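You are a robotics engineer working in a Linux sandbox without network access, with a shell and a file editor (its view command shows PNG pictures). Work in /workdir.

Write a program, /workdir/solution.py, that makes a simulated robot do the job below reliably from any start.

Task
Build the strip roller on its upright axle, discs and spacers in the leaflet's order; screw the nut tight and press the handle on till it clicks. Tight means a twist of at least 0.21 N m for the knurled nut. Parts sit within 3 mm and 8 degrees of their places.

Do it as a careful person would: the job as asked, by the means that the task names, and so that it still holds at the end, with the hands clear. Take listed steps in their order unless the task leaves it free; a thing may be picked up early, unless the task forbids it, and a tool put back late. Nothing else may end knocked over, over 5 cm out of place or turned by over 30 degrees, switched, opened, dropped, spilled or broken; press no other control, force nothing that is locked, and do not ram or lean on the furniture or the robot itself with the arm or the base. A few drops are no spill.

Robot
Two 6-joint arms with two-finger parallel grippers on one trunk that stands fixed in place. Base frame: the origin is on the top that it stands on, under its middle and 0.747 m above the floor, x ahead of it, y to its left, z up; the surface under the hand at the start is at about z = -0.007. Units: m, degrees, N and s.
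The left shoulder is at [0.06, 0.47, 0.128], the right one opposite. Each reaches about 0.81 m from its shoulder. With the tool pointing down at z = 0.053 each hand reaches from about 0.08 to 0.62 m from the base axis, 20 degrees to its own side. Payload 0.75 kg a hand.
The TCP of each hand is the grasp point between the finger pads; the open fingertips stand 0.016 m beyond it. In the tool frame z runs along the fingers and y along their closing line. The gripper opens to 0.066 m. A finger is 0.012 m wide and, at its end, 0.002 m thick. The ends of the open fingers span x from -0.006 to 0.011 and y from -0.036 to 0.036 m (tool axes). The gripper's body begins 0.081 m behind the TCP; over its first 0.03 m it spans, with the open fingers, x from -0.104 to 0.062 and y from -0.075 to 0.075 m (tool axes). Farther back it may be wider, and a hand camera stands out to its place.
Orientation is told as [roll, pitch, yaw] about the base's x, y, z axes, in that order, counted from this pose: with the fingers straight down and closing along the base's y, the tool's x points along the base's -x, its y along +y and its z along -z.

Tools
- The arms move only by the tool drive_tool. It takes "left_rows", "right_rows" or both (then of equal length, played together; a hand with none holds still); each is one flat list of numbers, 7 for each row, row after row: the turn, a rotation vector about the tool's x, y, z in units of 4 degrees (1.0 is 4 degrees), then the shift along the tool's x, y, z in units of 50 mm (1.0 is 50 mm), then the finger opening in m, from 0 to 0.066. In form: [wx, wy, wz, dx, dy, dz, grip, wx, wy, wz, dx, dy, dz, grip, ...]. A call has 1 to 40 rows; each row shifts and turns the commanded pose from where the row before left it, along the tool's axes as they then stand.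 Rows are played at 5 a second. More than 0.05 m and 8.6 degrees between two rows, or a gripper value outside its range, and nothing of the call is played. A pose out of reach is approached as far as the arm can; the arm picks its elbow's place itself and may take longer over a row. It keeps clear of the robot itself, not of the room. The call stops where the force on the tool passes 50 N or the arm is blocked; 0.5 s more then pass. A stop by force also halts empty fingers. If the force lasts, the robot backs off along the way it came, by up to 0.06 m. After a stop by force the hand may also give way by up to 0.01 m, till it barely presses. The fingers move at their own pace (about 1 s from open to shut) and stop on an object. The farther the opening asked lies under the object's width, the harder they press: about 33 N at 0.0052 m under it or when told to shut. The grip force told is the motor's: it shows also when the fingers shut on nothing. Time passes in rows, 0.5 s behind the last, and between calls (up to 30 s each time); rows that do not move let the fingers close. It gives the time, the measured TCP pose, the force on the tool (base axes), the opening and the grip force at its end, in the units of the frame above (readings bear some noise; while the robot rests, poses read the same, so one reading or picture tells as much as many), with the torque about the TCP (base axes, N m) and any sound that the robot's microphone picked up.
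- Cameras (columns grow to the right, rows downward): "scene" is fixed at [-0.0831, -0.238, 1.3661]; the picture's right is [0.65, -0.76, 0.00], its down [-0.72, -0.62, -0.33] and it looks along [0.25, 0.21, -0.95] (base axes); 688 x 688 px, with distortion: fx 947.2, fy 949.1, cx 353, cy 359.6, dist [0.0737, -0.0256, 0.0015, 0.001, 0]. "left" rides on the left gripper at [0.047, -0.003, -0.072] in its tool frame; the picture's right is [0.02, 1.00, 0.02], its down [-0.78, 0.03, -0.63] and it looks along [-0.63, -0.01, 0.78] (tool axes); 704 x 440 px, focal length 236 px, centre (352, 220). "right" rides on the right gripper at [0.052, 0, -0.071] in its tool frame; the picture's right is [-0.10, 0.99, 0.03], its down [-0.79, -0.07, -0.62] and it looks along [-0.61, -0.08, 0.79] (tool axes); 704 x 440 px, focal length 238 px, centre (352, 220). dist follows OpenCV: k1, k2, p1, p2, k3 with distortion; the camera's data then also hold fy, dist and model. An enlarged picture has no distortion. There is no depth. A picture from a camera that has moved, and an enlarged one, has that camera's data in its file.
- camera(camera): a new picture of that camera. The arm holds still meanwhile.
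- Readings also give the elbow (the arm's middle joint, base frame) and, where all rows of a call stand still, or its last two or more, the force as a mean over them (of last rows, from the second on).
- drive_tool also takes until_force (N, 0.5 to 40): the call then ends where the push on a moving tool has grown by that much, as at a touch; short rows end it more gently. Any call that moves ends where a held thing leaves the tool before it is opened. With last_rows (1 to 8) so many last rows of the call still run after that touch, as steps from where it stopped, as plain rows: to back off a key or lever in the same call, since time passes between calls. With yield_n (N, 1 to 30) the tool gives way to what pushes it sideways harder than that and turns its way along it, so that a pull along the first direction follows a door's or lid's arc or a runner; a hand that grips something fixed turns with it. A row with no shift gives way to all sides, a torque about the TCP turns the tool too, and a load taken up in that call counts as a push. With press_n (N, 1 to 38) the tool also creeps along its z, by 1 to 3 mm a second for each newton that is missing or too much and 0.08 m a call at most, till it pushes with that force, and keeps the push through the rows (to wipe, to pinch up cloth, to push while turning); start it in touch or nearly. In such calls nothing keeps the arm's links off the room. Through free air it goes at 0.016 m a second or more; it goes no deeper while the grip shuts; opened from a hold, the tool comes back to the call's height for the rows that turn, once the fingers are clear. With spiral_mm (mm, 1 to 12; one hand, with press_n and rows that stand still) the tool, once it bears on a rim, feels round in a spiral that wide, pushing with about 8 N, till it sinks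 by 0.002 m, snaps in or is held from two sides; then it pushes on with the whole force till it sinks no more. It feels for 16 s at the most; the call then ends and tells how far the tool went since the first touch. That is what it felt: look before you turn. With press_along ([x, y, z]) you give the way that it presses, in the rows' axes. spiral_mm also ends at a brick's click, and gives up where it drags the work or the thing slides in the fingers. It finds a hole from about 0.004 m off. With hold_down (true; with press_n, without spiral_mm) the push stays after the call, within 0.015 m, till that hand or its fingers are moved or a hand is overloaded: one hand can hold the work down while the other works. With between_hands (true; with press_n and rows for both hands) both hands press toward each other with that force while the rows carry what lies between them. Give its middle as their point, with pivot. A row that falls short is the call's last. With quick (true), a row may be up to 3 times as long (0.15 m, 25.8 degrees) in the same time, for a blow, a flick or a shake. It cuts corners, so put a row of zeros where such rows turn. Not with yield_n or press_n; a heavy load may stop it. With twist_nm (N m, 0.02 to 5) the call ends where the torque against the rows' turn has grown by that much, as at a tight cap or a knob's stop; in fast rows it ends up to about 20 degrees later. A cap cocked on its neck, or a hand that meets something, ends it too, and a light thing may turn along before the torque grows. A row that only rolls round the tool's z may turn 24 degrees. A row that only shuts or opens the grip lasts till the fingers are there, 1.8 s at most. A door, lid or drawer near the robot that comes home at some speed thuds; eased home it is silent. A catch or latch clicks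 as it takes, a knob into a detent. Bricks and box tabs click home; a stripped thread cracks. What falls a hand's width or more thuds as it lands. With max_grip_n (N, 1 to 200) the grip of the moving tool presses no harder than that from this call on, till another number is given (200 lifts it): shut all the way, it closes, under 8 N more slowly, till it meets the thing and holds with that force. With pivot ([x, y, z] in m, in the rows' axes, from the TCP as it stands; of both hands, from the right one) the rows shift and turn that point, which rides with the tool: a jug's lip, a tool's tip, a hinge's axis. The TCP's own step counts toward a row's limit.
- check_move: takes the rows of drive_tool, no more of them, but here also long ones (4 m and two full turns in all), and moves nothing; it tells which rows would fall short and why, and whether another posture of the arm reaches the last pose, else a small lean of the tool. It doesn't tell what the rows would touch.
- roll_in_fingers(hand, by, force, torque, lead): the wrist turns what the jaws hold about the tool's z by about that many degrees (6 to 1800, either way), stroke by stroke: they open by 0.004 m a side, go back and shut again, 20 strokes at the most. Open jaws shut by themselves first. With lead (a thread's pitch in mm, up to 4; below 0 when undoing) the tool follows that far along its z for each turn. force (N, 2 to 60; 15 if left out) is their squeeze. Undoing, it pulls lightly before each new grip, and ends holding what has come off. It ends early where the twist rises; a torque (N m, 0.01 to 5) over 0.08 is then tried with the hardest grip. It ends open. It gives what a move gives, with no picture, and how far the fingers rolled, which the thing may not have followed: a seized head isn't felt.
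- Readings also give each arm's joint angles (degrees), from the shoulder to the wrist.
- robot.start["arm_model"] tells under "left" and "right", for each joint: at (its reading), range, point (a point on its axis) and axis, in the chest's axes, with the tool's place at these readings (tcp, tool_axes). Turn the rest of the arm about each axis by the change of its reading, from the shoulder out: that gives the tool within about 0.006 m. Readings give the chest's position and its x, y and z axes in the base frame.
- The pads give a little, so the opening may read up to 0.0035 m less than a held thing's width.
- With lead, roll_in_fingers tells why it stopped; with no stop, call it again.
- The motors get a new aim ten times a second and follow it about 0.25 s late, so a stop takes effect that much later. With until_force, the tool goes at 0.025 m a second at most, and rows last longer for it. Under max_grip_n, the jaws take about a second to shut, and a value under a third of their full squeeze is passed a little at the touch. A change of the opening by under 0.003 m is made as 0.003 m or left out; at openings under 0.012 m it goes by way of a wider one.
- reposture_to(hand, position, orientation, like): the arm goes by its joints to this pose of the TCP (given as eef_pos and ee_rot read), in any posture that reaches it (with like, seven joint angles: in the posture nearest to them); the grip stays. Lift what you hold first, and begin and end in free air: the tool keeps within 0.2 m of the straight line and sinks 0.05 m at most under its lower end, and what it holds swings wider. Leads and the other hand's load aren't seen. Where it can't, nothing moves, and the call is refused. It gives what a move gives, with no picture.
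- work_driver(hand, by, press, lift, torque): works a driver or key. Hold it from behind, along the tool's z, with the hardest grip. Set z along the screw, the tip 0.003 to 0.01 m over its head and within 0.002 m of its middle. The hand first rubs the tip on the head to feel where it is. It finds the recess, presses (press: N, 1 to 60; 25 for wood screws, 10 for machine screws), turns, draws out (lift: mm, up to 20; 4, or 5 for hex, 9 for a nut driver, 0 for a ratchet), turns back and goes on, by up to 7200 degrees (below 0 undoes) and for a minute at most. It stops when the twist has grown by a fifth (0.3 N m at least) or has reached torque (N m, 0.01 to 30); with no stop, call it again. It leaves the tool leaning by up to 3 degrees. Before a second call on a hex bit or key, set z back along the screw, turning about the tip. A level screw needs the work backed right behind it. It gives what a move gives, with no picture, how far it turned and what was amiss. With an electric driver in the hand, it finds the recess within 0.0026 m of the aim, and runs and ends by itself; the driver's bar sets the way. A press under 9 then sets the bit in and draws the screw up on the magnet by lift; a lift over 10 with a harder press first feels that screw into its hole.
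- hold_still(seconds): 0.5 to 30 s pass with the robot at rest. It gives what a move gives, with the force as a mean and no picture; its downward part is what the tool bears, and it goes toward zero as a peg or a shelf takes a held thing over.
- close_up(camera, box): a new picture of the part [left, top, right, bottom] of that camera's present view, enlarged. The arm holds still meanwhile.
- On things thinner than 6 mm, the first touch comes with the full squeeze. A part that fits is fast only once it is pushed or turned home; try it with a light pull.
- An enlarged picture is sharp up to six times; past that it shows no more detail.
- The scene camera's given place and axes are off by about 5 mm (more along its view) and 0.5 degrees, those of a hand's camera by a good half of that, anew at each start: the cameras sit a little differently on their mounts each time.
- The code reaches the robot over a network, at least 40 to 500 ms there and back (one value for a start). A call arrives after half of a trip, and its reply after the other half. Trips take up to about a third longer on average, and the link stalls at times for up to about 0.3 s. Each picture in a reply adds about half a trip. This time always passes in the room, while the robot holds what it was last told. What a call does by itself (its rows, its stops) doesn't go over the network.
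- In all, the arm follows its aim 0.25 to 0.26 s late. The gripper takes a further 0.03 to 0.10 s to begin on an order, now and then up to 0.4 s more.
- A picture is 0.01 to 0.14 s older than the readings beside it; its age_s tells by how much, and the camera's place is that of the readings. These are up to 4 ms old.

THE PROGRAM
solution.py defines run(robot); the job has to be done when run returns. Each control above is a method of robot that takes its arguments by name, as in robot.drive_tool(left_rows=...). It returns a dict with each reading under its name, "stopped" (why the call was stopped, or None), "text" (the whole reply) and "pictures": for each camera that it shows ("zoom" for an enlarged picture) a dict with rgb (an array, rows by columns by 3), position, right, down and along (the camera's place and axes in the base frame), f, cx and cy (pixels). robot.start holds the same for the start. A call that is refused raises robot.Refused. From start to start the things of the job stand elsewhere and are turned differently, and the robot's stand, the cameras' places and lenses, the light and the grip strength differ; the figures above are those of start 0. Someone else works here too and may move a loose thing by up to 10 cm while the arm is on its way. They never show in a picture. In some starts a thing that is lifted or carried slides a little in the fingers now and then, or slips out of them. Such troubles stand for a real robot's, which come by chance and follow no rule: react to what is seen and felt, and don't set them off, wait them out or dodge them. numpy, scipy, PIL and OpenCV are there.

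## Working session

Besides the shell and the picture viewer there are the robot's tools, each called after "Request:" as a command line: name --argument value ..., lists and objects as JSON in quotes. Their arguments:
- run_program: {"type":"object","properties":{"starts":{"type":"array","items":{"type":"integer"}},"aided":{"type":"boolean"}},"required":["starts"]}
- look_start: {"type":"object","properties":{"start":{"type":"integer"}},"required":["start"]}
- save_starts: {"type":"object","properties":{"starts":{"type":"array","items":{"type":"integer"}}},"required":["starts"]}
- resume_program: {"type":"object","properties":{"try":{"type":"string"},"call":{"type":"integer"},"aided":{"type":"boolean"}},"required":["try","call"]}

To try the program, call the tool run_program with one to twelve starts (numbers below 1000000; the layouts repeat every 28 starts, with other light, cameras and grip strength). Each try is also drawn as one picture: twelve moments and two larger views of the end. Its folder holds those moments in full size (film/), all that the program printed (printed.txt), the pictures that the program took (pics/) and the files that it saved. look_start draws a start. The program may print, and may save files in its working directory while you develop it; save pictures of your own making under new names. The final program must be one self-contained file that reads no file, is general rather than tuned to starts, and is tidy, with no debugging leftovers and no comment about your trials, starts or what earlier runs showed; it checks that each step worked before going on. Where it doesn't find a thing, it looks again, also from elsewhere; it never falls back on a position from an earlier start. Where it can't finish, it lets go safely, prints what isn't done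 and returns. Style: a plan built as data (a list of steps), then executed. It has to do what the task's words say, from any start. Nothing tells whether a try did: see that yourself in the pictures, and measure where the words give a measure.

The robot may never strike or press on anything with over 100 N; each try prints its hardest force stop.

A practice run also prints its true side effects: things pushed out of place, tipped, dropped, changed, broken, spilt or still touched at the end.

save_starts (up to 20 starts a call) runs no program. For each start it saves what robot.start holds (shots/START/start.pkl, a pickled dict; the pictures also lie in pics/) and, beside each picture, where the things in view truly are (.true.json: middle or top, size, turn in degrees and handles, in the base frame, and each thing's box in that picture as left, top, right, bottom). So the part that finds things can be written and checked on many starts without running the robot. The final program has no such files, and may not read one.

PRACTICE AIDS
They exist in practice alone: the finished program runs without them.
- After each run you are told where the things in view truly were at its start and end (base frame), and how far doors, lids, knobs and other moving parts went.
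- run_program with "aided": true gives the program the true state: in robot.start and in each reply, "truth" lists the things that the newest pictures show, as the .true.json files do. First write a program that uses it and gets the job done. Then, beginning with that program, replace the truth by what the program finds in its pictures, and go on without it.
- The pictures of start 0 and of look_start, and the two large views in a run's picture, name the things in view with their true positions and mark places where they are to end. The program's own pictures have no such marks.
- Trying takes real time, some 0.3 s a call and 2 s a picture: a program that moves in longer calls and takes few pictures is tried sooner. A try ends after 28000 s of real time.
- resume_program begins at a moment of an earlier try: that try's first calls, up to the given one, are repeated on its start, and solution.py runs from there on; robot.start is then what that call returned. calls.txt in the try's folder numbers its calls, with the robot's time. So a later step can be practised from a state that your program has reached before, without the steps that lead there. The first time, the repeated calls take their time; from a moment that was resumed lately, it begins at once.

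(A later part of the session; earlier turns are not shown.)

```bash
cd /workdir && ls && wc -l src/*.py && cat build.sh && cat ed.py
```

```text
__pycache__
build.sh
cache
cs.py
dbg.py
dry
dry.py
ds.py
ed.py
fake.py
fit1.py
lib0.py
load.log
mont.py
pics
pnp0.py
pnp1.py
runs
shots
show.py
sn.py
sol.py
sol_old.py
solution.py
src
src_ctx2
src_ctx3
start0
t1.py
t10.py
t11.py
t12.py
t13.py
t14.py
t15.py
t16.py
t17.py
t18.py
t19.py
t2.py
t20.py
t21.py
t22.py
t23.py
t24.py
t25.py
t3.py
t4.py
t5.py
t6.py
t7.py
t8.py
t9.py
tr.py
v
x1.py
x2.py
x3.py
x4.py
x5.py
x6.py
x7.py
x8.py
x9.py
  209 src/p1_kinematics.py
  380 src/p2_vision.py
  177 src/p3_map.py
  224 src/p4_room.py
  245 src/p5_motion.py
  178 src/p6_job.py
  290 src/p7_handling.py
  375 src/p8_assembly.py
 2078 total
#!/bin/sh
cd /workdir && cat src/p*.py | grep -v '#DBG$' > sol.py && cat src/p*.py dbg.py $1 > solution.py && python3 -m py_compile solution.py sol.py
def sub(f,a,b,n=1):
    import glob
    f=f if '.' in f else glob.glob(f'/workdir/src/{f}*.py')[0]
    s=open(f).read(); assert a in s,(f,a); assert n==0 or s.count(a)==n,(f,a,s.count(a)); open(f,'w').write(s.replace(a,b))
def between(f,a,b,new):
    import glob
    f=f if '.' in f else glob.glob(f'/workdir/src/{f}*.py')[0]
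    s=open(f).read(); assert s.count(a)==1,(f,a,s.count(a)); i=s.index(a); j=s.index(b,i+1) if b else len(s); open(f,'w').write(s[:i]+new+s[j:])
```

```bash
cd /workdir && cat src/p8*.py
```

```text
# ----------------------------------------------------------------------------- the job

THREAD_PITCH = 0.0012
STROKE_STEP = 4 * DEG
RUNNING_GRIP = 16
SNUG_TWIST = 0.13
TIGHT_TWISTS = (0.33, 0.33, 0.33, 0.3, 0.28, 0.26, 0.24, 0.23)  # less is asked where the pads slip first
PRESS_FORCES = (8, 14, 20, 25, 30, 34, 38, 41)
SLACK = {"nut": 0.025, "handle": 0.018}  # how far over their seats these may stand before they are fastened


class Assembly(Handling):
    """The steps of the job. Each raises Trouble unless it has worked, and can then be tried again."""

    def __init__(self, robot):
        super().__init__(robot)
        self.misses = 0

    # Fetching a part

    def axle_target(self, kind):
        """The places that a part has to reach at the axle, and the axes that it may have there."""
        axle = self.axle
        lowest = max(-0.045, axle.levels[-1] + 0.01 - axle.length)
        places = axle.tip + self.half_height(kind) * Z + np.vstack([circle(0.02, 0.025, 4), lowest * Z])
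        return places, axle.axes @ about(2, QUARTERS if SHAPES[kind].square else ALL_ROUND)

    def find_bore(self, part):
        """Looks at the handle's ends, and turns its axes so that the bore is at their lower end."""
        for end in (-1, 1, -1, 1):
            out = end * part.R[:, 2]
            hand = self.go_to_see(self.hands, part.p + self.half_height(part.kind) * out, 0.14,
                                  lambda sight, _: np.where(sight @ out < -0.45, -sight @ (out + Z), -np.inf))
            if hand:
                view = self.check_place(hand, part)
                face = part.p + end * self.half_height(part.kind) * part.R[:, 2]
                darkness = bore_darkness(view, self.map.scale, face, part.R)
                say('bore', end, darkness)  #DBG
                if not 0.1 < darkness < 0.25:
                    part.R = part.R if (darkness > 0.1) == (end < 0) else part.R @ FLIP
                    return
        raise Trouble("the handle's bore is not to be seen")

    def fetch(self, kind):
        """Gives a hand that holds a part of this kind so that it can put it on the axle."""
        target, hand = self.axle_target(kind), self.active
        if hand and hand.load:
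            self.check_load(hand)
            if self.best_turn(hand, hand.load, target, self.obstacles())[1] > 0 and self.misses % 4 < 3:
                return hand
            self.misses += 1
            self.set_down(hand, self.free_spots(kind))
        if not self.map.loose(kind):
            self.search(kind)
        if kind == "handle":
            self.find_bore(self.map.loose(kind)[0])
        grasp = self.best_grasp(self.map.loose(kind), target)
        if grasp.merit < 3 * LEAST_MERIT:
            self.hand_over(kind, grasp.merit + LEAST_MERIT)
            grasp = self.best_grasp(self.map.loose(kind), target)
        if grasp.merit < -0.01:
            raise Trouble(f"no hand can take a {kind} to the axle")
        self.pick(grasp)
        return grasp.hand

    def hand_over(self, kind, least):
        """Moves a part to a place from where it is easier to take to the axle, if there is one."""
        best = None
        for spot in self.free_spots(kind):
            onward = self.best_grasp([spot], self.axle_target(kind)).merit
            if onward > least:
                grasp = self.best_grasp(self.map.loose(kind), self.table_target(spot))
                if grasp.merit > least:
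                    best, least = (grasp, spot), min(onward, grasp.merit)
            if least > 5 * LEAST_MERIT:
                break
        if best:
            self.pick(best[0])
            self.set_down(best[0].hand, itertools.chain([best[1]], self.free_spots(kind)))

    # Putting it on the axle

    def on_axle(self, hand, height, turn):
        """The tool's pose with its part on the axle's line, the part's lower face that far over the tip."""
        up = self.axle.up
        middle = self.axle.tip + np.multiply.outer(height + self.half_height(hand.load.kind), up)
        return hand.load.tool_pose(middle, swing(turn[:, 2], up) @ turn)

    def line_up(self, hand):
        """Looks at the axle from two sides, and brings the held part right over its tip."""
        axle = self.axle
        turn = self.best_turn(hand, hand.load, self.axle_target(hand.load.kind), self.obstacles())[0]
        p, R = self.on_axle(hand, 0.025, turn)
        views = []
        for side in (1, -1):
            aside = hand.inverse(p + np.outer(np.linspace(0.035, 0.01, 6), side * R[:, 1]), R)
            aside = aside[hand.allows(aside).argmax()]
            if views:
                hand.move(*hand.forward(aside))
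            else:
                self.travel(hand, aside)
            views += [hand.look(around(axle.tip - 0.02 * Z, 0.035))] + ([] if axle.stack else [hand.look()])
        before = axle.tip  #DBG
        found = any(axle.fit(views, reach) > 0.5 for reach in (0.004, 0.008, 0.014))
        for view in views: snap('axle', view, foot=axle.foot, tip=axle.tip)  #DBG
        say('  axle', found, (axle.tip - before) * 1e3, axle.tip * 1e3, axle.up[:2] / DEG)  #DBG
        if not found:
            raise Trouble("the axle's tip is not to be seen")
        hand.move(*self.on_axle(hand, 0.015, turn))
        self.check_load(hand)
        return turn

    def thread(self, hand, turn):
        """Lowers the held part over the tip, and on as far as the hand can go with it."""
        axle, load = self.axle, hand.load
        aside = 0.0015 * heading(2.4 * self.misses) * (self.misses > 1)
        (above, below), R = self.on_axle(hand, np.array([0.004, -0.012]), turn)
        hand.settle(above + aside, R, [0.0007, 0.0007, 0.002])
        hand.heard_click = False
        hand.move(below + aside, R, speed=0.1, touching=True)
        say('  lower', (hand.pose[0] - below) * 1e3, hand.force, hand.lead / DEG)  #DBG
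        self.check_load(hand)
        p, R = load.part_pose(*hand.pose)
        mouth = p - self.half_height(load.kind) * R[:, 2] - axle.tip
        if mouth[2] > -0.005 or norm(mouth[:2]) > 0.005 or angle_between(R[:, 2], axle.up) > 15 * DEG:
            self.misses += 1
            raise Trouble(f"the {load.kind} did not go over the axle's tip")
        heights = np.linspace(-0.012, axle.levels[-1] + 0.001 - axle.length, 60)
        path = hand.inverse(*self.on_axle(hand, heights, turn))
        room = Obstacles(axle.tip[None], -1.0).clearance(hand, path, fine=True, width=OPEN)
        room = np.minimum(room, self.obstacles(axle=False).clearance(hand, path, fine=True))
        p, R = hand.forward(path[np.sum(np.minimum.accumulate(room[1:]) > 0.012)])
        for _ in range(3):
            if not hand.move(p, R, speed=0.2, touching=True, until_force=18):
                break
        say('  lower', (axle.tip - load.part_pose(p, R)[0])[2] * 1e3, (hand.pose[0] - p) * 1e3, hand.force, hand.lead / DEG)  #DBG

    def back_off(self, hand, kind):
        """Opens the fingers and takes them away from the axle."""
        hand.relax()
        hand.grip(self.opening_for(kind))
        hand.load = None
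        p, R = hand.pose
        hand.move(p - 0.06 * unit((R[:, 2] - 0.2 * R[:, 0]) * [1, 1, 0]) + 0.01 * Z, R)

    def sight_on_axle(self, hand, kind, seat, slack=0.0):
        """How far over a given seat a hand's camera sees a part on the axle, or None if it sees none."""
        axle, shape = self.axle, SHAPES[kind]
        seat = seat + self.half_height(kind) * axle.up
        view = hand.look(around(seat + slack / 2 * Z, np.hypot(shape.radius, shape.height / 2) + 0.008 + slack / 2))
        places = seat + box_points(-0.002 * Z, (0.002 + slack) * Z, 0.001)
        turns = axle.axes @ about(2, np.arange(-40, 50, 10) * DEG if shape.square else [0])
        (p, R, _), = seek_part([view], kind, axle.scale, places, turns)
        p, R, support = fit_part([view], kind, axle.scale, p, R, 0.002, np.diag([0.0001, 0.0001, 0.003]),
                                 [0.1 * Z] * shape.square)
        snap('seat', view, kind=kind, p=p, R=R, scale=axle.scale); say('  seat', (p - seat) * 1e3, support, rotvec(R @ axle.axes.T)[2] / DEG)  #DBG
        rise = (p - seat)[2]
        return rise if support > 0.5 and -0.0035 < rise < 0.0035 + slack else None

    def take_note_of(self, kind, hand=None):
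        """Whether the next part has come to rest on the axle; if so, it is counted in."""
        axle, slack = self.axle, SLACK.get(kind, 0.0)
        for _ in range(3):
            hand = hand or self.go_to_see(self.hands, axle.top + self.half_height(kind) * Z, 0.15,
                                          lambda sight, _: -np.abs(sight[:, 2] + 0.45), 0.045)
            rise = self.sight_on_axle(hand, kind, axle.top, slack) if hand else None
            if rise is not None:
                correction = axle.gap + (0.0 if slack else 0.4 * rise)
                axle.foot, axle.tip = axle.foot + correction * Z, axle.tip + correction * Z
                axle.stack.append(kind)
                axle.gap, self.misses, self.tried = rise if slack else 0.0, 0, []
                return True
            hand = None
        return False

    def slide_on(self, kind):
        while self.lost:
            lost, last_seen = self.lost.pop()
            if lost == kind and norm((last_seen - self.axle.tip)[:2]) < 0.05 and self.take_note_of(kind):
                return
            self.search(lost, last_seen)
        hand = self.fetch(kind)
        self.thread(hand, self.line_up(hand))
        self.lost.append((kind, self.axle.tip))
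        self.back_off(hand, kind)
        if not self.take_note_of(kind, hand):
            raise Trouble(f"the {kind} is not to be seen on its seat")
        self.lost.pop()

    # Fastening

    def stroke_poses(self, yaws, lean):
        """The tool's poses as it follows the nut from one heading through the others."""
        nut = Part("nut", self.axle.top + (0.0015 - self.half_height("nut")) * Z)
        p, R = self.grasp_pose(nut, yaws, lean)
        return p + np.outer((yaws - yaws[0]) / (2 * np.pi) * THREAD_PITCH, Z), R

    def widest_stroke(self):
        """The hand, headings and lean with which the nut can be turned farthest in one go."""
        obstacles, strokes = self.obstacles(axle=False), []
        for hand, lean in itertools.product(self.hands, LEANS[LEANS >= 0]):
            yaws = bearing_of(self.axle.tip - hand.shoulder) + np.arange(160 * DEG, -161 * DEG, -STROKE_STEP)
            q = hand.inverse(*self.stroke_poses(yaws, lean))
            runs, count = ndimage.label((obstacles.clearance(hand, q) > 0.015) & (q[:, 2] > 45 * DEG))
            strokes += [(hand, yaws[runs == k + 1], lean) for k in range(count)]
        if not any(len(stroke[1]) > 5 for stroke in strokes):
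            raise Trouble("no hand has room to turn the nut")
        return max(strokes, key=lambda stroke: len(stroke[1]))

    def strokes(self, kind, from_middle=False):
        """Sets the open fingers around the nut time after time; yields the hand and a clockwise stroke."""
        axle = self.axle
        hand, yaws, lean = self.widest_stroke()
        say('strokes', hand.name, yaws[[0, -1]] / DEG, lean / DEG)  #DBG
        p, R = self.stroke_poses(yaws, lean)
        hand.opening, middle = self.opening_for(kind), len(yaws) // 2
        self.travel(hand, hand.inverse(*hover(p[middle], R[middle])))
        self.descend(hand, p[middle], R[middle])
        yaws = yaws[middle:middle + 6] if from_middle else yaws
        while True:
            path = hand.inverse(*self.stroke_poses(yaws, lean))
            hand.follow(path[norm(path - hand.q).argmin()::-1], speed=1.3)
            axle.gap += self.sight_on_axle(hand, kind, axle.top - 2 * self.half_height(kind) * axle.up) or 0.0
            p, R = self.stroke_poses(yaws, lean)
            hand.settle(p[0], R[0], [0.002, 0.002, 0.0015])
            yield hand, hand.inverse(p, R)
            hand.grip(self.opening_for(kind))

    def screw_down(self, kind):
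        """Runs the nut down its thread with a light grip, till it is snug or sinks no more."""
        gaps = []
        for hand, path in self.strokes(kind):
            gaps += [self.axle.gap] * len(path)
            a_turn = int(2 * np.pi / STROKE_STEP)
            if len(gaps) > a_turn + len(path) and gaps[-1] > gaps[-a_turn - len(path)] - THREAD_PITCH / 3:
                break
            hand.grip(0.0, RUNNING_GRIP)
            if hand.follow(path, speed=1.3, touching=True, twist_nm=SNUG_TWIST):
                break
            say('stroke', self.axle.gap * 1e3, hand.width * 1e3, (hand.pose[0] - hand.forward(path[-1])[0]) * 1e3, hand.force, hand.torque * 100, tru(self.robot, 'nut'))  #DBG
        self.back_off(hand, kind)
        if self.axle.gap > 0.003:
            raise Trouble(f"the {kind} has not run down its thread")

    def tighten(self, kind):
        """Turns the nut slowly with a firm grip, in short strokes, till it holds against the twist."""
        for twist, (hand, path) in zip(TIGHT_TWISTS, self.strokes(kind, from_middle=True)):
            hand.grip(0.0)
            tight = hand.follow(path, speed=0.25, touching=True, twist_nm=twist)
            say('tight', tight, twist, hand.width * 1e3, norm(path - hand.q).argmin(), hand.force, hand.torque * 100, tru(self.robot, 'nut'))  #DBG
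            if tight:
                break
        self.back_off(hand, kind)
        if not tight:
            raise Trouble(f"the {kind} does not get tight")

    def press_pose(self):
        """The hand and pose that put the shut fingertips on the handle, in the arm's stiffest plane."""
        obstacles, choices = self.obstacles(axle=False), []
        for hand, lean in itertools.product(self.hands, np.arange(10, 66, 5) * DEG):
            R = attitude(bearing_of(self.axle.top - hand.shoulder), lean)
            p = self.axle.top - R @ (TIP + 0.007 * X)
            merit = merit_of(hand, hand.inverse(p + np.outer([0, 0.035], Z), R), obstacles, 0.0)
            choices.append((merit - 0.005 * abs(lean - BEST_LEAN), hand, p, R))
        return max(choices, key=lambda choice: choice[0])[1:]

    def press_home(self, kind):
        """Presses on the handle harder and harder till it clicks."""
        if any(hand.heard_click for hand in self.hands) and self.axle.gap < 0.003:
            return
        hand, p, R = self.press_pose()
        hand.opening, hand.heard_click = 0.0, False
        self.travel(hand, hand.inverse(p + 0.035 * Z, R))
        hand.settle(p + 0.006 * Z, R, [0.001, 0.001, 0.002])
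        hand.move(p - 0.004 * Z, R, speed=0.1, touching=True)
        say('press', hand.name, hand.q / DEG, (hand.pose[0] - p) * 1e3, hand.force)  #DBG
        extra = np.zeros(3)
        for force in PRESS_FORCES:
            drift = hand.pose[0] - p
            if hand.heard_click or norm(drift[:2]) > 0.009 or -drift[2] > self.axle.gap + 0.008 or norm(hand.force) > 44:
                break
            hand.push(p + drift[2] * Z, R, extra - force * Z)
            extra += 0.4 * np.clip(hand.force - force * Z, -6, 6)
            say('push', force, (hand.pose[0] - p) * 1e3, rotvec(hand.pose[1] @ R.T) / DEG, hand.force, hand.lead / DEG)  #DBG
        hand.relax()
        hand.move(p + 0.035 * Z, R)
        if not hand.heard_click:
            raise Trouble(f"the {kind} did not click")

    # Getting out of trouble

    def recover(self):
        """Takes the working hand out into free air."""
        hand = self.active
        if hand is None:
            return
        hand.relax()
        p, R = hand.pose
        at_axle = norm((p - self.axle.tip)[:2]) < 0.03
        if not self.feel_load(hand):
            if at_axle:
                self.back_off(hand, "disc")
            elif p[2] < self.map.table + 0.05:
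                hand.move(p + 0.04 * Z, R)
        elif at_axle:
            hand.move(*self.on_axle(hand, 0.025, hand.load.part_pose(p, R)[1]), speed=0.2)

    def leave(self):
        """Sets down whatever is still held, and takes the hands clear."""
        hand = self.active
        if hand and self.feel_load(hand):
            self.set_down(hand, self.free_spots(hand.load.kind))
        self.park()


# ----------------------------------------------------------------------------- the plan

ATTEMPTS = 8


@dataclass(frozen=True)
class Step:
    action: str
    kind: str

    def __str__(self):
        return f"{self.action.replace('_', ' ')} {self.kind}"


def make_plan(spacers):
    rings = ["collar", "disc"] + [kind for spacer in spacers for kind in (spacer, "disc")] + ["collar"]
    return [Step("slide_on", kind) for kind in rings] + [
        Step("slide_on", "nut"), Step("screw_down", "nut"), Step("tighten", "nut"),
        Step("slide_on", "handle"), Step("press_home", "handle")]


def execute(job, plan, troubles):
    """Carries the steps out in their order; gives those that are left."""
    for done, step in enumerate(plan):
        for _ in range(ATTEMPTS):
            try:
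                getattr(job, step.action)(step.kind)
                break
            except troubles as trouble:
                print(f"{step}: {trouble}")
                oops(job)  #DBG
                with contextlib.suppress(*troubles):
                    job.recover()
        else:
            return plan[done:]
        save(job, 's%d' % (21 - len(plan) + done))  #DBG
    return []


def run(robot):
    troubles = (Trouble, robot.Refused)
    for _ in range(2):
        job = Assembly(robot)
        try:
            job.survey()
            plan = make_plan(job.read_leaflet())
            break
        except troubles as trouble:
            print(f"Looking the table over: {trouble}")
            oops(job)  #DBG
    else:
        print("Not done: the whole roller.")
        return
    save(job, 's0')  #DBG
    left = execute(job, plan, troubles)
    with contextlib.suppress(*troubles):
        job.leave()
    print("Not done: " + ", ".join(map(str, left)) if left else "The strip roller is built.")
```

```bash
cd /workdir && cat src/p5*.py src/p6*.py
```

```text
# ----------------------------------------------------------------------------- moving a hand

SAG = np.radians([0, 1.5, 2.1, 1.8, 2.1, 0])  # how far each joint hangs, per metre of lever
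FRICTION = np.radians([0.3, 0.54, 0.42, 0.18, 0.12, 0.28])  # how far each joint trails its aim
STIFFNESS = np.array([200, 195, 210, 85, 85, 20])  # of each joint, in N m per radian


class Hand(Arm):
    """Drives one arm through joint angles, making up for its sag and friction."""

    def __init__(self, robot, name):
        super().__init__(name, robot.start)
        self.robot, self.opening, self.load, self.heard_click = robot, OPEN, None, False
        self.lead = np.zeros(6)  # how far the aim is ahead of each joint, sag aside
        self.note(robot.start)

    def note(self, reply):
        p, R = self.read_pose(reply)
        self.reading = np.r_[p, rotvec(R)]
        self.width = reply[self.name + "_width"]
        self.force = np.array(reply[self.name + "_contact_force"])
        self.torque = np.array(reply[self.name + "_wrist_torque"])
        self.heard_click |= "click" in reply["text"].lower()

    @property
    def q(self):
        return self.joints_at(self.reading)

    @property
    def pose(self):
        return self.forward(self.q)

    def allows(self, q):
        """Whether joint angles are within range, with neither elbow nor wrist quite straight."""
        margin = 3 * DEG + np.abs(self.errors[:6])
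        inside = np.all((q > self.limits[0] + margin) & (q < self.limits[1] - margin), axis=-1)
        return inside & (q[..., 2] > 34 * DEG) & (q[..., 4] > 15 * DEG) & (np.abs(q[..., 3]) < 140 * DEG)

    def posture(self, bearing, radius, height, lean, roll=0.0, tilt=0.0):
        """Joint angles for a pose given from the shoulder; bearings count toward the other arm."""
        yaw = -self.side * np.asarray(bearing)
        p = self.shoulder * [1, 1, 0] + heading(yaw) * np.asarray(radius)[..., None] + np.multiply.outer(height, Z)
        R = about(2, yaw) @ about(0, self.side * tilt) @ about(1, -lean) @ about(2, self.side * roll) @ DOWN
        return self.inverse(p, R)

    def levers(self, q):
        """How the TCP moves with each joint."""
        q = np.asarray(q)[..., None, :]
        return (self.forward(q + 1e-5 * np.eye(6))[0] - self.forward(q)[0]) / 1e-5

    def sag(self, q):
        return -SAG * self.levers(q)[..., 2]

    def play(self, rows, **options):
        """Plays rows, and tells whether a force or twist asked for in the options ended them."""
        for first in range(0, len(rows), 40):
            flat = np.c_[rows, np.full(len(rows), self.opening)][first:first + 40].ravel().tolist()
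            reply = self.robot.drive_tool(**{self.name + "_rows": flat}, **options)
            self.note(reply)
            if reply["stopped"]:
                # A stop at a touch keeps the aim on its line; any other makes the measured pose the aim.
                self.lead = self.sag(self.q) * ("until_force" not in options)
                if "until_force" in options or "twist_nm" in options:
                    return True
                raise Trouble(f"the {self.name} hand was stopped: {reply['stopped']}")
        return False

    def follow(self, path, speed=1.0, touching=False, **options):
        """Moves through joint angles. While touching, the aim is kept however far the arm trails."""
        path = np.vstack([self.q, path])
        if path[1:, 2].min() < 20 * DEG or np.abs(np.diff(path, axis=0)).max() > 60 * DEG:
            raise Trouble(f"a pose is out of the {self.name} hand's reach")
        lengths = self.rows_through(path)
        lengths = np.max([norm(lengths[:, :3]) / 1.5, norm(lengths[:, 3:]) / 0.65,
                          np.abs(np.diff(path, axis=0)).max(axis=1) / (7 * DEG)], axis=0) / speed
        along = np.r_[0, np.cumsum(lengths + 1e-9)]
        k = np.arange(int(along[-1]) + 3 if along[-1] > 0.2 else 1) + 0.5
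        paces = np.r_[0, np.cumsum(np.minimum(np.minimum(k, k[::-1]) / 2, 1))]
        path = np.array([np.interp(paces / paces[-1] * along[-1], along, joint) for joint in path.T]).T
        leads = [self.lead]
        for step in np.diff(path, axis=0):
            leads.append(np.clip(leads[-1] + 15 * step, -FRICTION, FRICTION))
        aims = path - self.sag(path) + leads
        before = self.force, self.torque  #DBG
        if self.play(self.rows_through(aims), **options):
            return True
        moved(self.name, path, aims, self.q, before, (self.force, self.torque), touching, self.errors.copy())  #DBG
        self.lead = aims[-1] + self.sag(self.q) - self.q
        if not touching:
            gone = np.abs(self.q - path[0]) > 0.07 * DEG
            self.lead = np.where(gone, leads[-1], np.clip(self.lead, -FRICTION, FRICTION))
            if norm(self.forward(self.q)[0] - self.forward(path[-1])[0]) > 0.03:
                raise Trouble(f"the {self.name} hand did not get where it was sent")
        return False

    def lead_by(self, lead):
        """Eases the aim over to a given distance from where the joints stand."""
        count = int(np.abs(lead - self.lead).sum() / (3 * DEG)) + 2
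        aims = self.q - self.sag(self.q) + np.linspace(self.lead, lead, count)
        self.play(self.rows_through(aims))
        self.lead = aims[-1] + self.sag(self.q) - self.q

    def push(self, p, R, force):
        """Leans on what the tool touches at this pose, with about this force."""
        self.lead_by(self.inverse(p, R) - self.q + self.levers(self.q) @ force / STIFFNESS)

    def relax(self):
        if np.any(np.abs(self.lead[:3]) > FRICTION[:3] + 0.2 * DEG):
            self.lead_by(np.zeros(6))

    def rows_through(self, path):
        p, R = self.as_read(path)
        back = np.swapaxes(R[:-1], 1, 2)
        return np.c_[rotvec(back @ R[1:]) / (4 * DEG), apply(back, np.diff(p, axis=0)) / 0.05]

    def move(self, p, R, speed=0.4, **options):
        """Moves the tool on a straight line."""
        start, turn = self.pose
        share = np.linspace(0, 1, 21)[1:, None]
        path = self.inverse(start + share * (p - start), rot(share * rotvec(R @ turn.T)) @ turn)
        return self.follow(path, speed, **options)

    def settle(self, p, R, tolerance):
        """Moves to a pose in free air, and again till it is within tolerance along x, y and z."""
        for _ in range(8):
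            if norm((self.pose[0] - p) / tolerance) < 1 and norm(rotvec(self.pose[1] @ R.T)) < 0.8 * DEG:
                break
            self.move(p, R)

    def grip(self, opening, force=200):
        self.opening = opening
        self.play(np.zeros((2, 6)), max_grip_n=force)

    def look(self, points=None):
        """A new picture. It also tells the hand's pose more exactly than a move's reply does."""
        view = take_picture(self.robot, self, self.reading, points)
        self.reading = view.reading
        return view


def take_picture(robot, carrier, reading, points=None):
    """A new picture, enlarged to just hold the points if any are given."""
    if points is None:
        return View(carrier, robot.camera(camera=carrier.name)["pictures"][carrier.name])
    whole = View(carrier, robot.start["pictures"][carrier.name])
    whole.reading = reading
    pixels = np.clip(whole.update().project(points), 0, whole.size)
    size = whole.size * np.clip(np.max(np.ptp(pixels, axis=0) / whole.size), 1 / 6, 1)
    low = np.clip((pixels.min(axis=0) + pixels.max(axis=0) - size) / 2, 0, whole.size - size)
    box = [int(round(edge)) for edge in (*low, *(low + size))]
    return View(carrier, robot.close_up(camera=carrier.name, box=box)["pictures"]["zoom"])


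def around(point, radius):
    return point + radius * unit(box_points([-1] * 3, [1] * 3, 1))


# ----------------------------------------------------------------------------- keeping clear

def hand_spheres(width):
    """Spheres (x, y, z, radius) that cover the gripper, in tool axes."""
    back = np.array([0, 0.007, 0.016, 0.028, 0.043, 0.062, 0.082])
    radius = 0.005 + 0.23 * back
    fingers = [np.c_[np.full(7, 0.003), side * (width / 2 + radius - 0.002), 0.012 - back, radius] for side in (-1, 1)]
    rail = [[x, y, -0.098, 0.022] for x in (-0.015, 0.012) for y in np.linspace(-0.058, 0.058, 5)]
    cameras = [[-0.083, 0, -0.108, 0.029], [-0.05, 0, -0.115, 0.018], [0.054, 0, -0.08, 0.015]]
    return np.vstack(fingers + [rail, cameras, [[0, 0, z, 0.04] for z in (-0.135, -0.17, -0.2)]])


class Obstacles:
    """Points on everything that a hand has to keep clear of, above the table."""

    AMPLE = 0.035

    def __init__(self, points, table):
        self.tree, self.table = cKDTree(points, compact_nodes=False, balanced_tree=False), table

    def distance(self, points, limit=0.08):
        return np.minimum(self.tree.query(points, distance_upper_bound=limit)[0], limit)

    def gaps(self, hand, q, fine=False, width=None):
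        """The least gap around hand, load and forearm, for each row of joint angles.

        In fine work the fingers may come down to the table, and their gaps count threefold.
        """
        spheres = hand_spheres(max(hand.width, hand.opening) if width is None else width)
        if hand.load is not None and not fine:
            spheres = np.vstack([spheres, np.insert(hand.load.points(), 3, 0.002, axis=1)])
        elbow, wrist, p, R = hand.links(q)
        forearm = wrist[:, None] + np.linspace(0.15, 1, 6)[:, None] * (elbow - wrist)[:, None]
        centres = np.concatenate([p[:, None] + spheres[:, :3] @ np.swapaxes(R, 1, 2), forearm], axis=1)
        radii = np.r_[spheres[:, 3], np.full(6, 0.04)]
        exact = fine & (radii < 0.012)
        gaps = np.minimum(self.distance(centres), np.where(exact, 1.0, centres[..., 2] - self.table)) - radii
        upper = (elbow - hand.shoulder)[:, None]
        offsets = centres[:, :-6] - hand.shoulder
        share = np.clip(np.sum(offsets * upper, axis=-1, keepdims=True) / norm(UPPER_ARM) ** 2, 0, 1)
        gaps[:, :-6] = np.minimum(gaps[:, :-6], norm(offsets - share * upper) - 0.05 - radii[:-6])
        return np.minimum(np.min(gaps * np.where(exact, 3, 1), axis=1), self.AMPLE)

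    def clearance(self, hand, q, **options):
        """The gaps for joint angles of any leading shape; -1 where the arm cannot be."""
        valid = hand.allows(q)
        least = np.full(valid.shape, -1.0)
        least[valid] = self.gaps(hand, q[valid], **options)
        return least

    def route(self, hand, goal):
        """Joint angles that lead to the goal with as much room as there is."""
        ends = np.array([hand.q, goal])
        p, R = hand.forward(ends)
        inward = unit((hand.shoulder - p) * [1, 1, 0])
        near = [hand.inverse(p + up * Z - back * R[..., 2] + home * inward, R)
                for up in (0, 0.05, 0.12, 0.22) for back in (0, 0.06) for home in (0, 0.08)][1:]
        rng = np.random.default_rng(0)
        bearings = np.sort(-hand.side * ends[:, 0]) + [-0.3, 0.3]
        far = hand.posture(*rng.uniform([bearings[0], 0.2, 0.12, 0], [bearings[1], 0.55, 0.44, 1.1], (160, 4)).T)
        far[:, 5] = rng.choice([*ends[:, 5], ends[:, 5].mean(), 0], len(far))
        nodes = np.vstack(near + [far])
        nodes = np.vstack([ends, nodes[self.clearance(hand, nodes) > 0.012]])
        at_ends = self.gaps(hand, ends)

        def passable(a, b, room):
            path = np.linspace(a, b, int(np.abs(b - a).max() / (1.5 * DEG)) + 3)
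            away = norm(hand.forward(path)[0][:, None] - p) + 0.03 * norm(path[:, None] - ends)
            needed = np.minimum(np.min(at_ends + 0.15 * away, axis=1) - 0.004, room)
            return np.all((self.gaps(hand, path) >= needed) | (away[:, 0] < 0.015))

        for room in (0.03, 0.02, 0.01):
            lengths = norm((nodes[:, None] - nodes) * [1, 1, 1, 0.4, 0.4, 0.2]) + 0.05
            for _ in range(300):
                before = dijkstra(lengths, indices=0, return_predecessors=True)[1]
                if before[1] < 0:
                    break
                stops = [1]
                while stops[0] != 0:
                    stops.insert(0, before[stops[0]])
                blocked = [(a, b) for a, b in zip(stops, stops[1:]) if not passable(nodes[a], nodes[b], room)]
                if not blocked:
                    return np.vstack([np.linspace(nodes[a], nodes[b], 40) for a, b in zip(stops, stops[1:])])
                for a, b in blocked:
                    lengths[a, b] = lengths[b, a] = 0
        raise NoWay(f"there is no free way for the {hand.name} hand")


# ----------------------------------------------------------------------------- getting to know the table

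PARK = (-5 * DEG, 0.27, 0.35, 0.0)
SWEEPS = [[(bearing * DEG, 0.28, 0.35, -2 * DEG) for bearing in range(-10, 96, 15)],
          [(bearing * DEG, 0.31, 0.38, 22 * DEG) for bearing in range(88, -12, -14)]]
TWISTED = [(30 * DEG, 0.30, 0.35, -5 * DEG, -50 * DEG, -25 * DEG), (70 * DEG, 0.30, 0.35, 0.0, 70 * DEG, 25 * DEG)]


class Workplace:
    """The two hands, what they know of the table, and how they get about and look at things."""

    def __init__(self, robot):
        self.robot = robot
        self.scene = SceneCamera(robot.start)
        self.hands = [Hand(robot, name) for name in ("left", "right")]
        self.map = Map([self.scene] + self.hands)
        self.rng = np.random.default_rng(0)
        self.fixtures = self.axle = self.leaflet = self.active = None
        self.views, self.overview = [], []

    def obstacles(self, without=None, axle=True):
        points = [self.fixtures] + [part.points(self.map.scale) for part in self.map.loose() if part is not without]
        return Obstacles(np.vstack(points + [self.axle.points()] * axle), self.map.table)

    def travel(self, hand, goal):
        """Takes a hand to given joint angles, after parking the other one."""
        if self.active not in (None, hand):
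            self.park()
        self.active = hand
        hand.follow(self.obstacles().route(hand, goal), speed=0.7 if hand.load else 1.0)

    def park(self):
        if self.active is not None:
            self.travel(self.active, self.active.posture(*PARK))
            self.active = None

    def scene_views(self):
        size = np.array(self.robot.start["pictures"]["scene"]["rgb"].shape[1::-1])
        corners = [np.array([i, j]) * 0.31 for i in range(3) for j in range(3)]
        boxes = [np.r_[size * corner, size * (corner + 0.38)].astype(int).tolist() for corner in corners]
        return [View(self.scene, self.robot.close_up(camera="scene", box=box)["pictures"]["zoom"]) for box in boxes]

    def survey(self):
        """Looks the table over from above everything on it, and maps what is there."""
        def visit(hand, postures, look=True):
            for posture in postures:
                hand.follow(np.linspace(hand.q, hand.posture(*posture), 40))
                yield hand.look() if look else None

        for hand in self.hands:
            list(visit(hand, [(-hand.side * hand.q[0], *PARK[1:]), PARK], look=False))
        self.overview = self.scene_views()
        own, sweeps = {self.scene: self.overview}, []
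        for hand in self.hands:
            sweeps += [list(visit(hand, postures)) for postures in SWEEPS]
            own[hand] = sweeps[-2] + sweeps[-1] + list(visit(hand, TWISTED + [PARK]))
        for carrier, views in own.items():
            carrier.white = white_of(views)
            self.views += views
        self.calibrate(own)
        self.find_fixtures(sweeps)
        for hand in self.hands:
            self.calibrate_closely(hand)
        for view in self.views:
            view.update()
        self.find_fixtures(sweeps)

    def calibrate(self, own):
        for view in own[self.scene]:
            self.map.discover(view)
        self.map.adjust()
        for hand in self.hands:
            shift, support = camera_shift(hand, own[hand])
            if support > 0.5:
                hand.prior[-3:], hand.errors[-3:], hand.spread[-3:] = shift, shift, 0.0004
            for doubt, least in ((5 * DEG, 4), (1.5 * DEG, 3)):
                for view in own[hand]:
                    self.map.lock_on(view.update(), doubt, least)
                self.map.adjust()
            self.map.scale_doubt = 0.04
            for view in own[hand]:
                self.map.discover(view.update())
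            self.map.adjust()
        self.map.sort_out()
        for view in self.views:
            self.map.resight(view.update())
        self.map.adjust()
        for view in self.views:
            view.update()

    def calibrate_closely(self, hand):
        """Looks at the parts from near by, in postures that differ as much as they can."""
        parts = [part for part in self.map.loose() if norm(part.p - hand.shoulder) < 0.68]
        used = [hand.q]

        def novelty(sight, q):
            return np.where(sight[:, 2] < -0.55, norm((q[:, None] - used) * [1, 1, 1, 1, 1, 0.5]).min(axis=1), -np.inf)

        for k, part in enumerate(self.rng.permutation(parts * 3)):
            if len(used) <= 12 and self.go_to_see([hand], part.p, (0.22, 0.16)[k % 2], novelty, 0.05):
                view = hand.look()
                for reach in (0.004, 0.008) if len(used) < 6 else (0.003,):
                    self.map.resight(view, reach)
                if len(used) % 2 == 0:
                    self.map.resight(hand.look(around(part.p, 0.04)))
                    self.map.adjust()
                used.append(hand.q)
        say('calibrated', hand.name, len(used), np.percentile(norm(self.map.misses[:, :3]), [50, 90, 99]), round(self.map.scale, 3), self.map.table * 1e3)  #DBG

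    def find_fixtures(self, sweeps):
        """Finds the stand, the handle and the leaflet, and notes all that is to stay where it is."""
        table, scale = self.map.table, self.map.scale
        stands = find_rectangles(*warm_map(self.views, table + STAND_PLATE[2]), *STAND_PLATE[:2],
                                 np.arange(-90, 90, 1.5) * DEG, 1)
        if not stands or stands[0][2] < 0.4:
            raise Trouble("the axle's stand is not to be seen")
        self.axle = Axle(np.r_[stands[0][0][:2], table], stands[0][1], scale)
        self.map.parts = [part for part in self.map.parts if part.kind != "handle"]
        self.map.parts += [Part("handle", p, R) for p, R in find_handles(self.views, scale, table)[:1]]
        cloud = point_cloud(sweeps)
        self.leaflet = find_leaflet(cloud, self.axle.stand, table)
        foreign = (cloud[:, 2] > table - 0.008) & (cloud[:, 2] < 0.3)
        foreign &= cKDTree(self.axle.stand_points()[:, :2]).query(cloud[:, :2])[0] > 0.012
        for part in self.map.parts:
            foreign &= cKDTree(part.points(scale)).query(cloud)[0] > 0.016
        columns = [np.c_[cloud[foreign, :2], np.maximum(cloud[foreign, 2] - drop, table)] for drop in np.arange(0, 0.3, 0.01)]
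        page = self.leaflet.at(*box_points([-0.01, 0], [1.01, PAGE_HEIGHT], 0.02).T)
        pegs = [part.p + circle(0.005, z, 5) for part in self.map.parts if part.on_peg for z in (-0.005, 0.004, 0.012)]
        self.fixtures = np.vstack([np.unique(np.round(np.vstack(columns) / 0.005), axis=0) * 0.005,
                                   page, self.axle.stand_points(), *pegs, self.body_points()])

    def body_points(self):
        """Points on the camera's pole and on the arms' bases."""
        lean = self.scene.given[0] * [1, 1, 0] / self.scene.given[0][2]
        points = [circle(0.06 if z < 0.07 else 0.04, z, 24) + z * lean for z in np.arange(0, 0.6, 0.015)]
        for hand in self.hands:
            base = [box_points([-0.2, -0.11, 0.015], [0.11, 0.11, 0.015], 0.008)]
            base += [circle(0.08, z) for z in np.arange(0.03, 0.18, 0.015)]
            points.append(np.vstack(base) + hand.shoulder * [1, 1, 0])
        return np.vstack(points)

    def go_to_see(self, hands, target, distance, merit, size=0.03):
        """Takes a hand to where its camera sees the target best; gives that hand, or None.

        merit rates lines of sight and joint angles; nothing may block the line beyond size from the target.
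        """
        obstacles, choices = self.obstacles(), []
        for hand in hands:
            ahead = bearing_of(target - hand.shoulder)
            yaw, lean, tilt = self.rng.uniform([ahead - 2.8, -0.6, -0.5], [ahead + 2.8, 1.1, 0.5], (600, 3)).T
            R = about(2, yaw) @ about(0, tilt) @ attitude(0.0, lean)
            camera = hand.true_mount()[0]
            sight = R @ unit(TIP + 0.015 * X - camera)
            q = hand.inverse(target - distance * sight - R @ camera, R)
            line = target - sight[:, None] * np.linspace(size, distance, 12)[:, None]
            good = (obstacles.clearance(hand, q, width=OPEN) > 0.025) & (obstacles.distance(line).min(axis=1) > 0.008)
            scores = np.where(good, merit(sight, q) + 0.1 * (hand is self.active), -np.inf)
            choices += [(scores[k], hand, q[k]) for k in np.argsort(-scores)[:3] if np.isfinite(scores[k])]
        for _, hand, q in sorted(choices, key=lambda choice: -choice[0]):
            hand.opening = OPEN
            with contextlib.suppress(NoWay):
                self.travel(hand, q)
                return hand
            say('no way', hand.name, hand.q / DEG, q / DEG, hand.errors[:6] / DEG, obstacles.gaps(hand, np.array([hand.q, q])) * 1e3); save(self, 'noway')  #DBG
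        return None

    def read_leaflet(self):
        """The spacers in the leaflet's order."""
        facing = np.cross(self.leaflet.up, self.leaflet.right)
        for icon in SPACER_ICONS:
            spacers = read_spacers(self.leaflet, self.views)
            if all(spacers.count(kind) == KIT.get(kind) for kind in spacers):
                return spacers
            hand = self.go_to_see(self.hands, self.leaflet.at(*icon), 0.25, lambda sight, _: sight @ facing)
            self.views += [hand.look()] if hand else []
        raise Trouble("the leaflet cannot be read")
```

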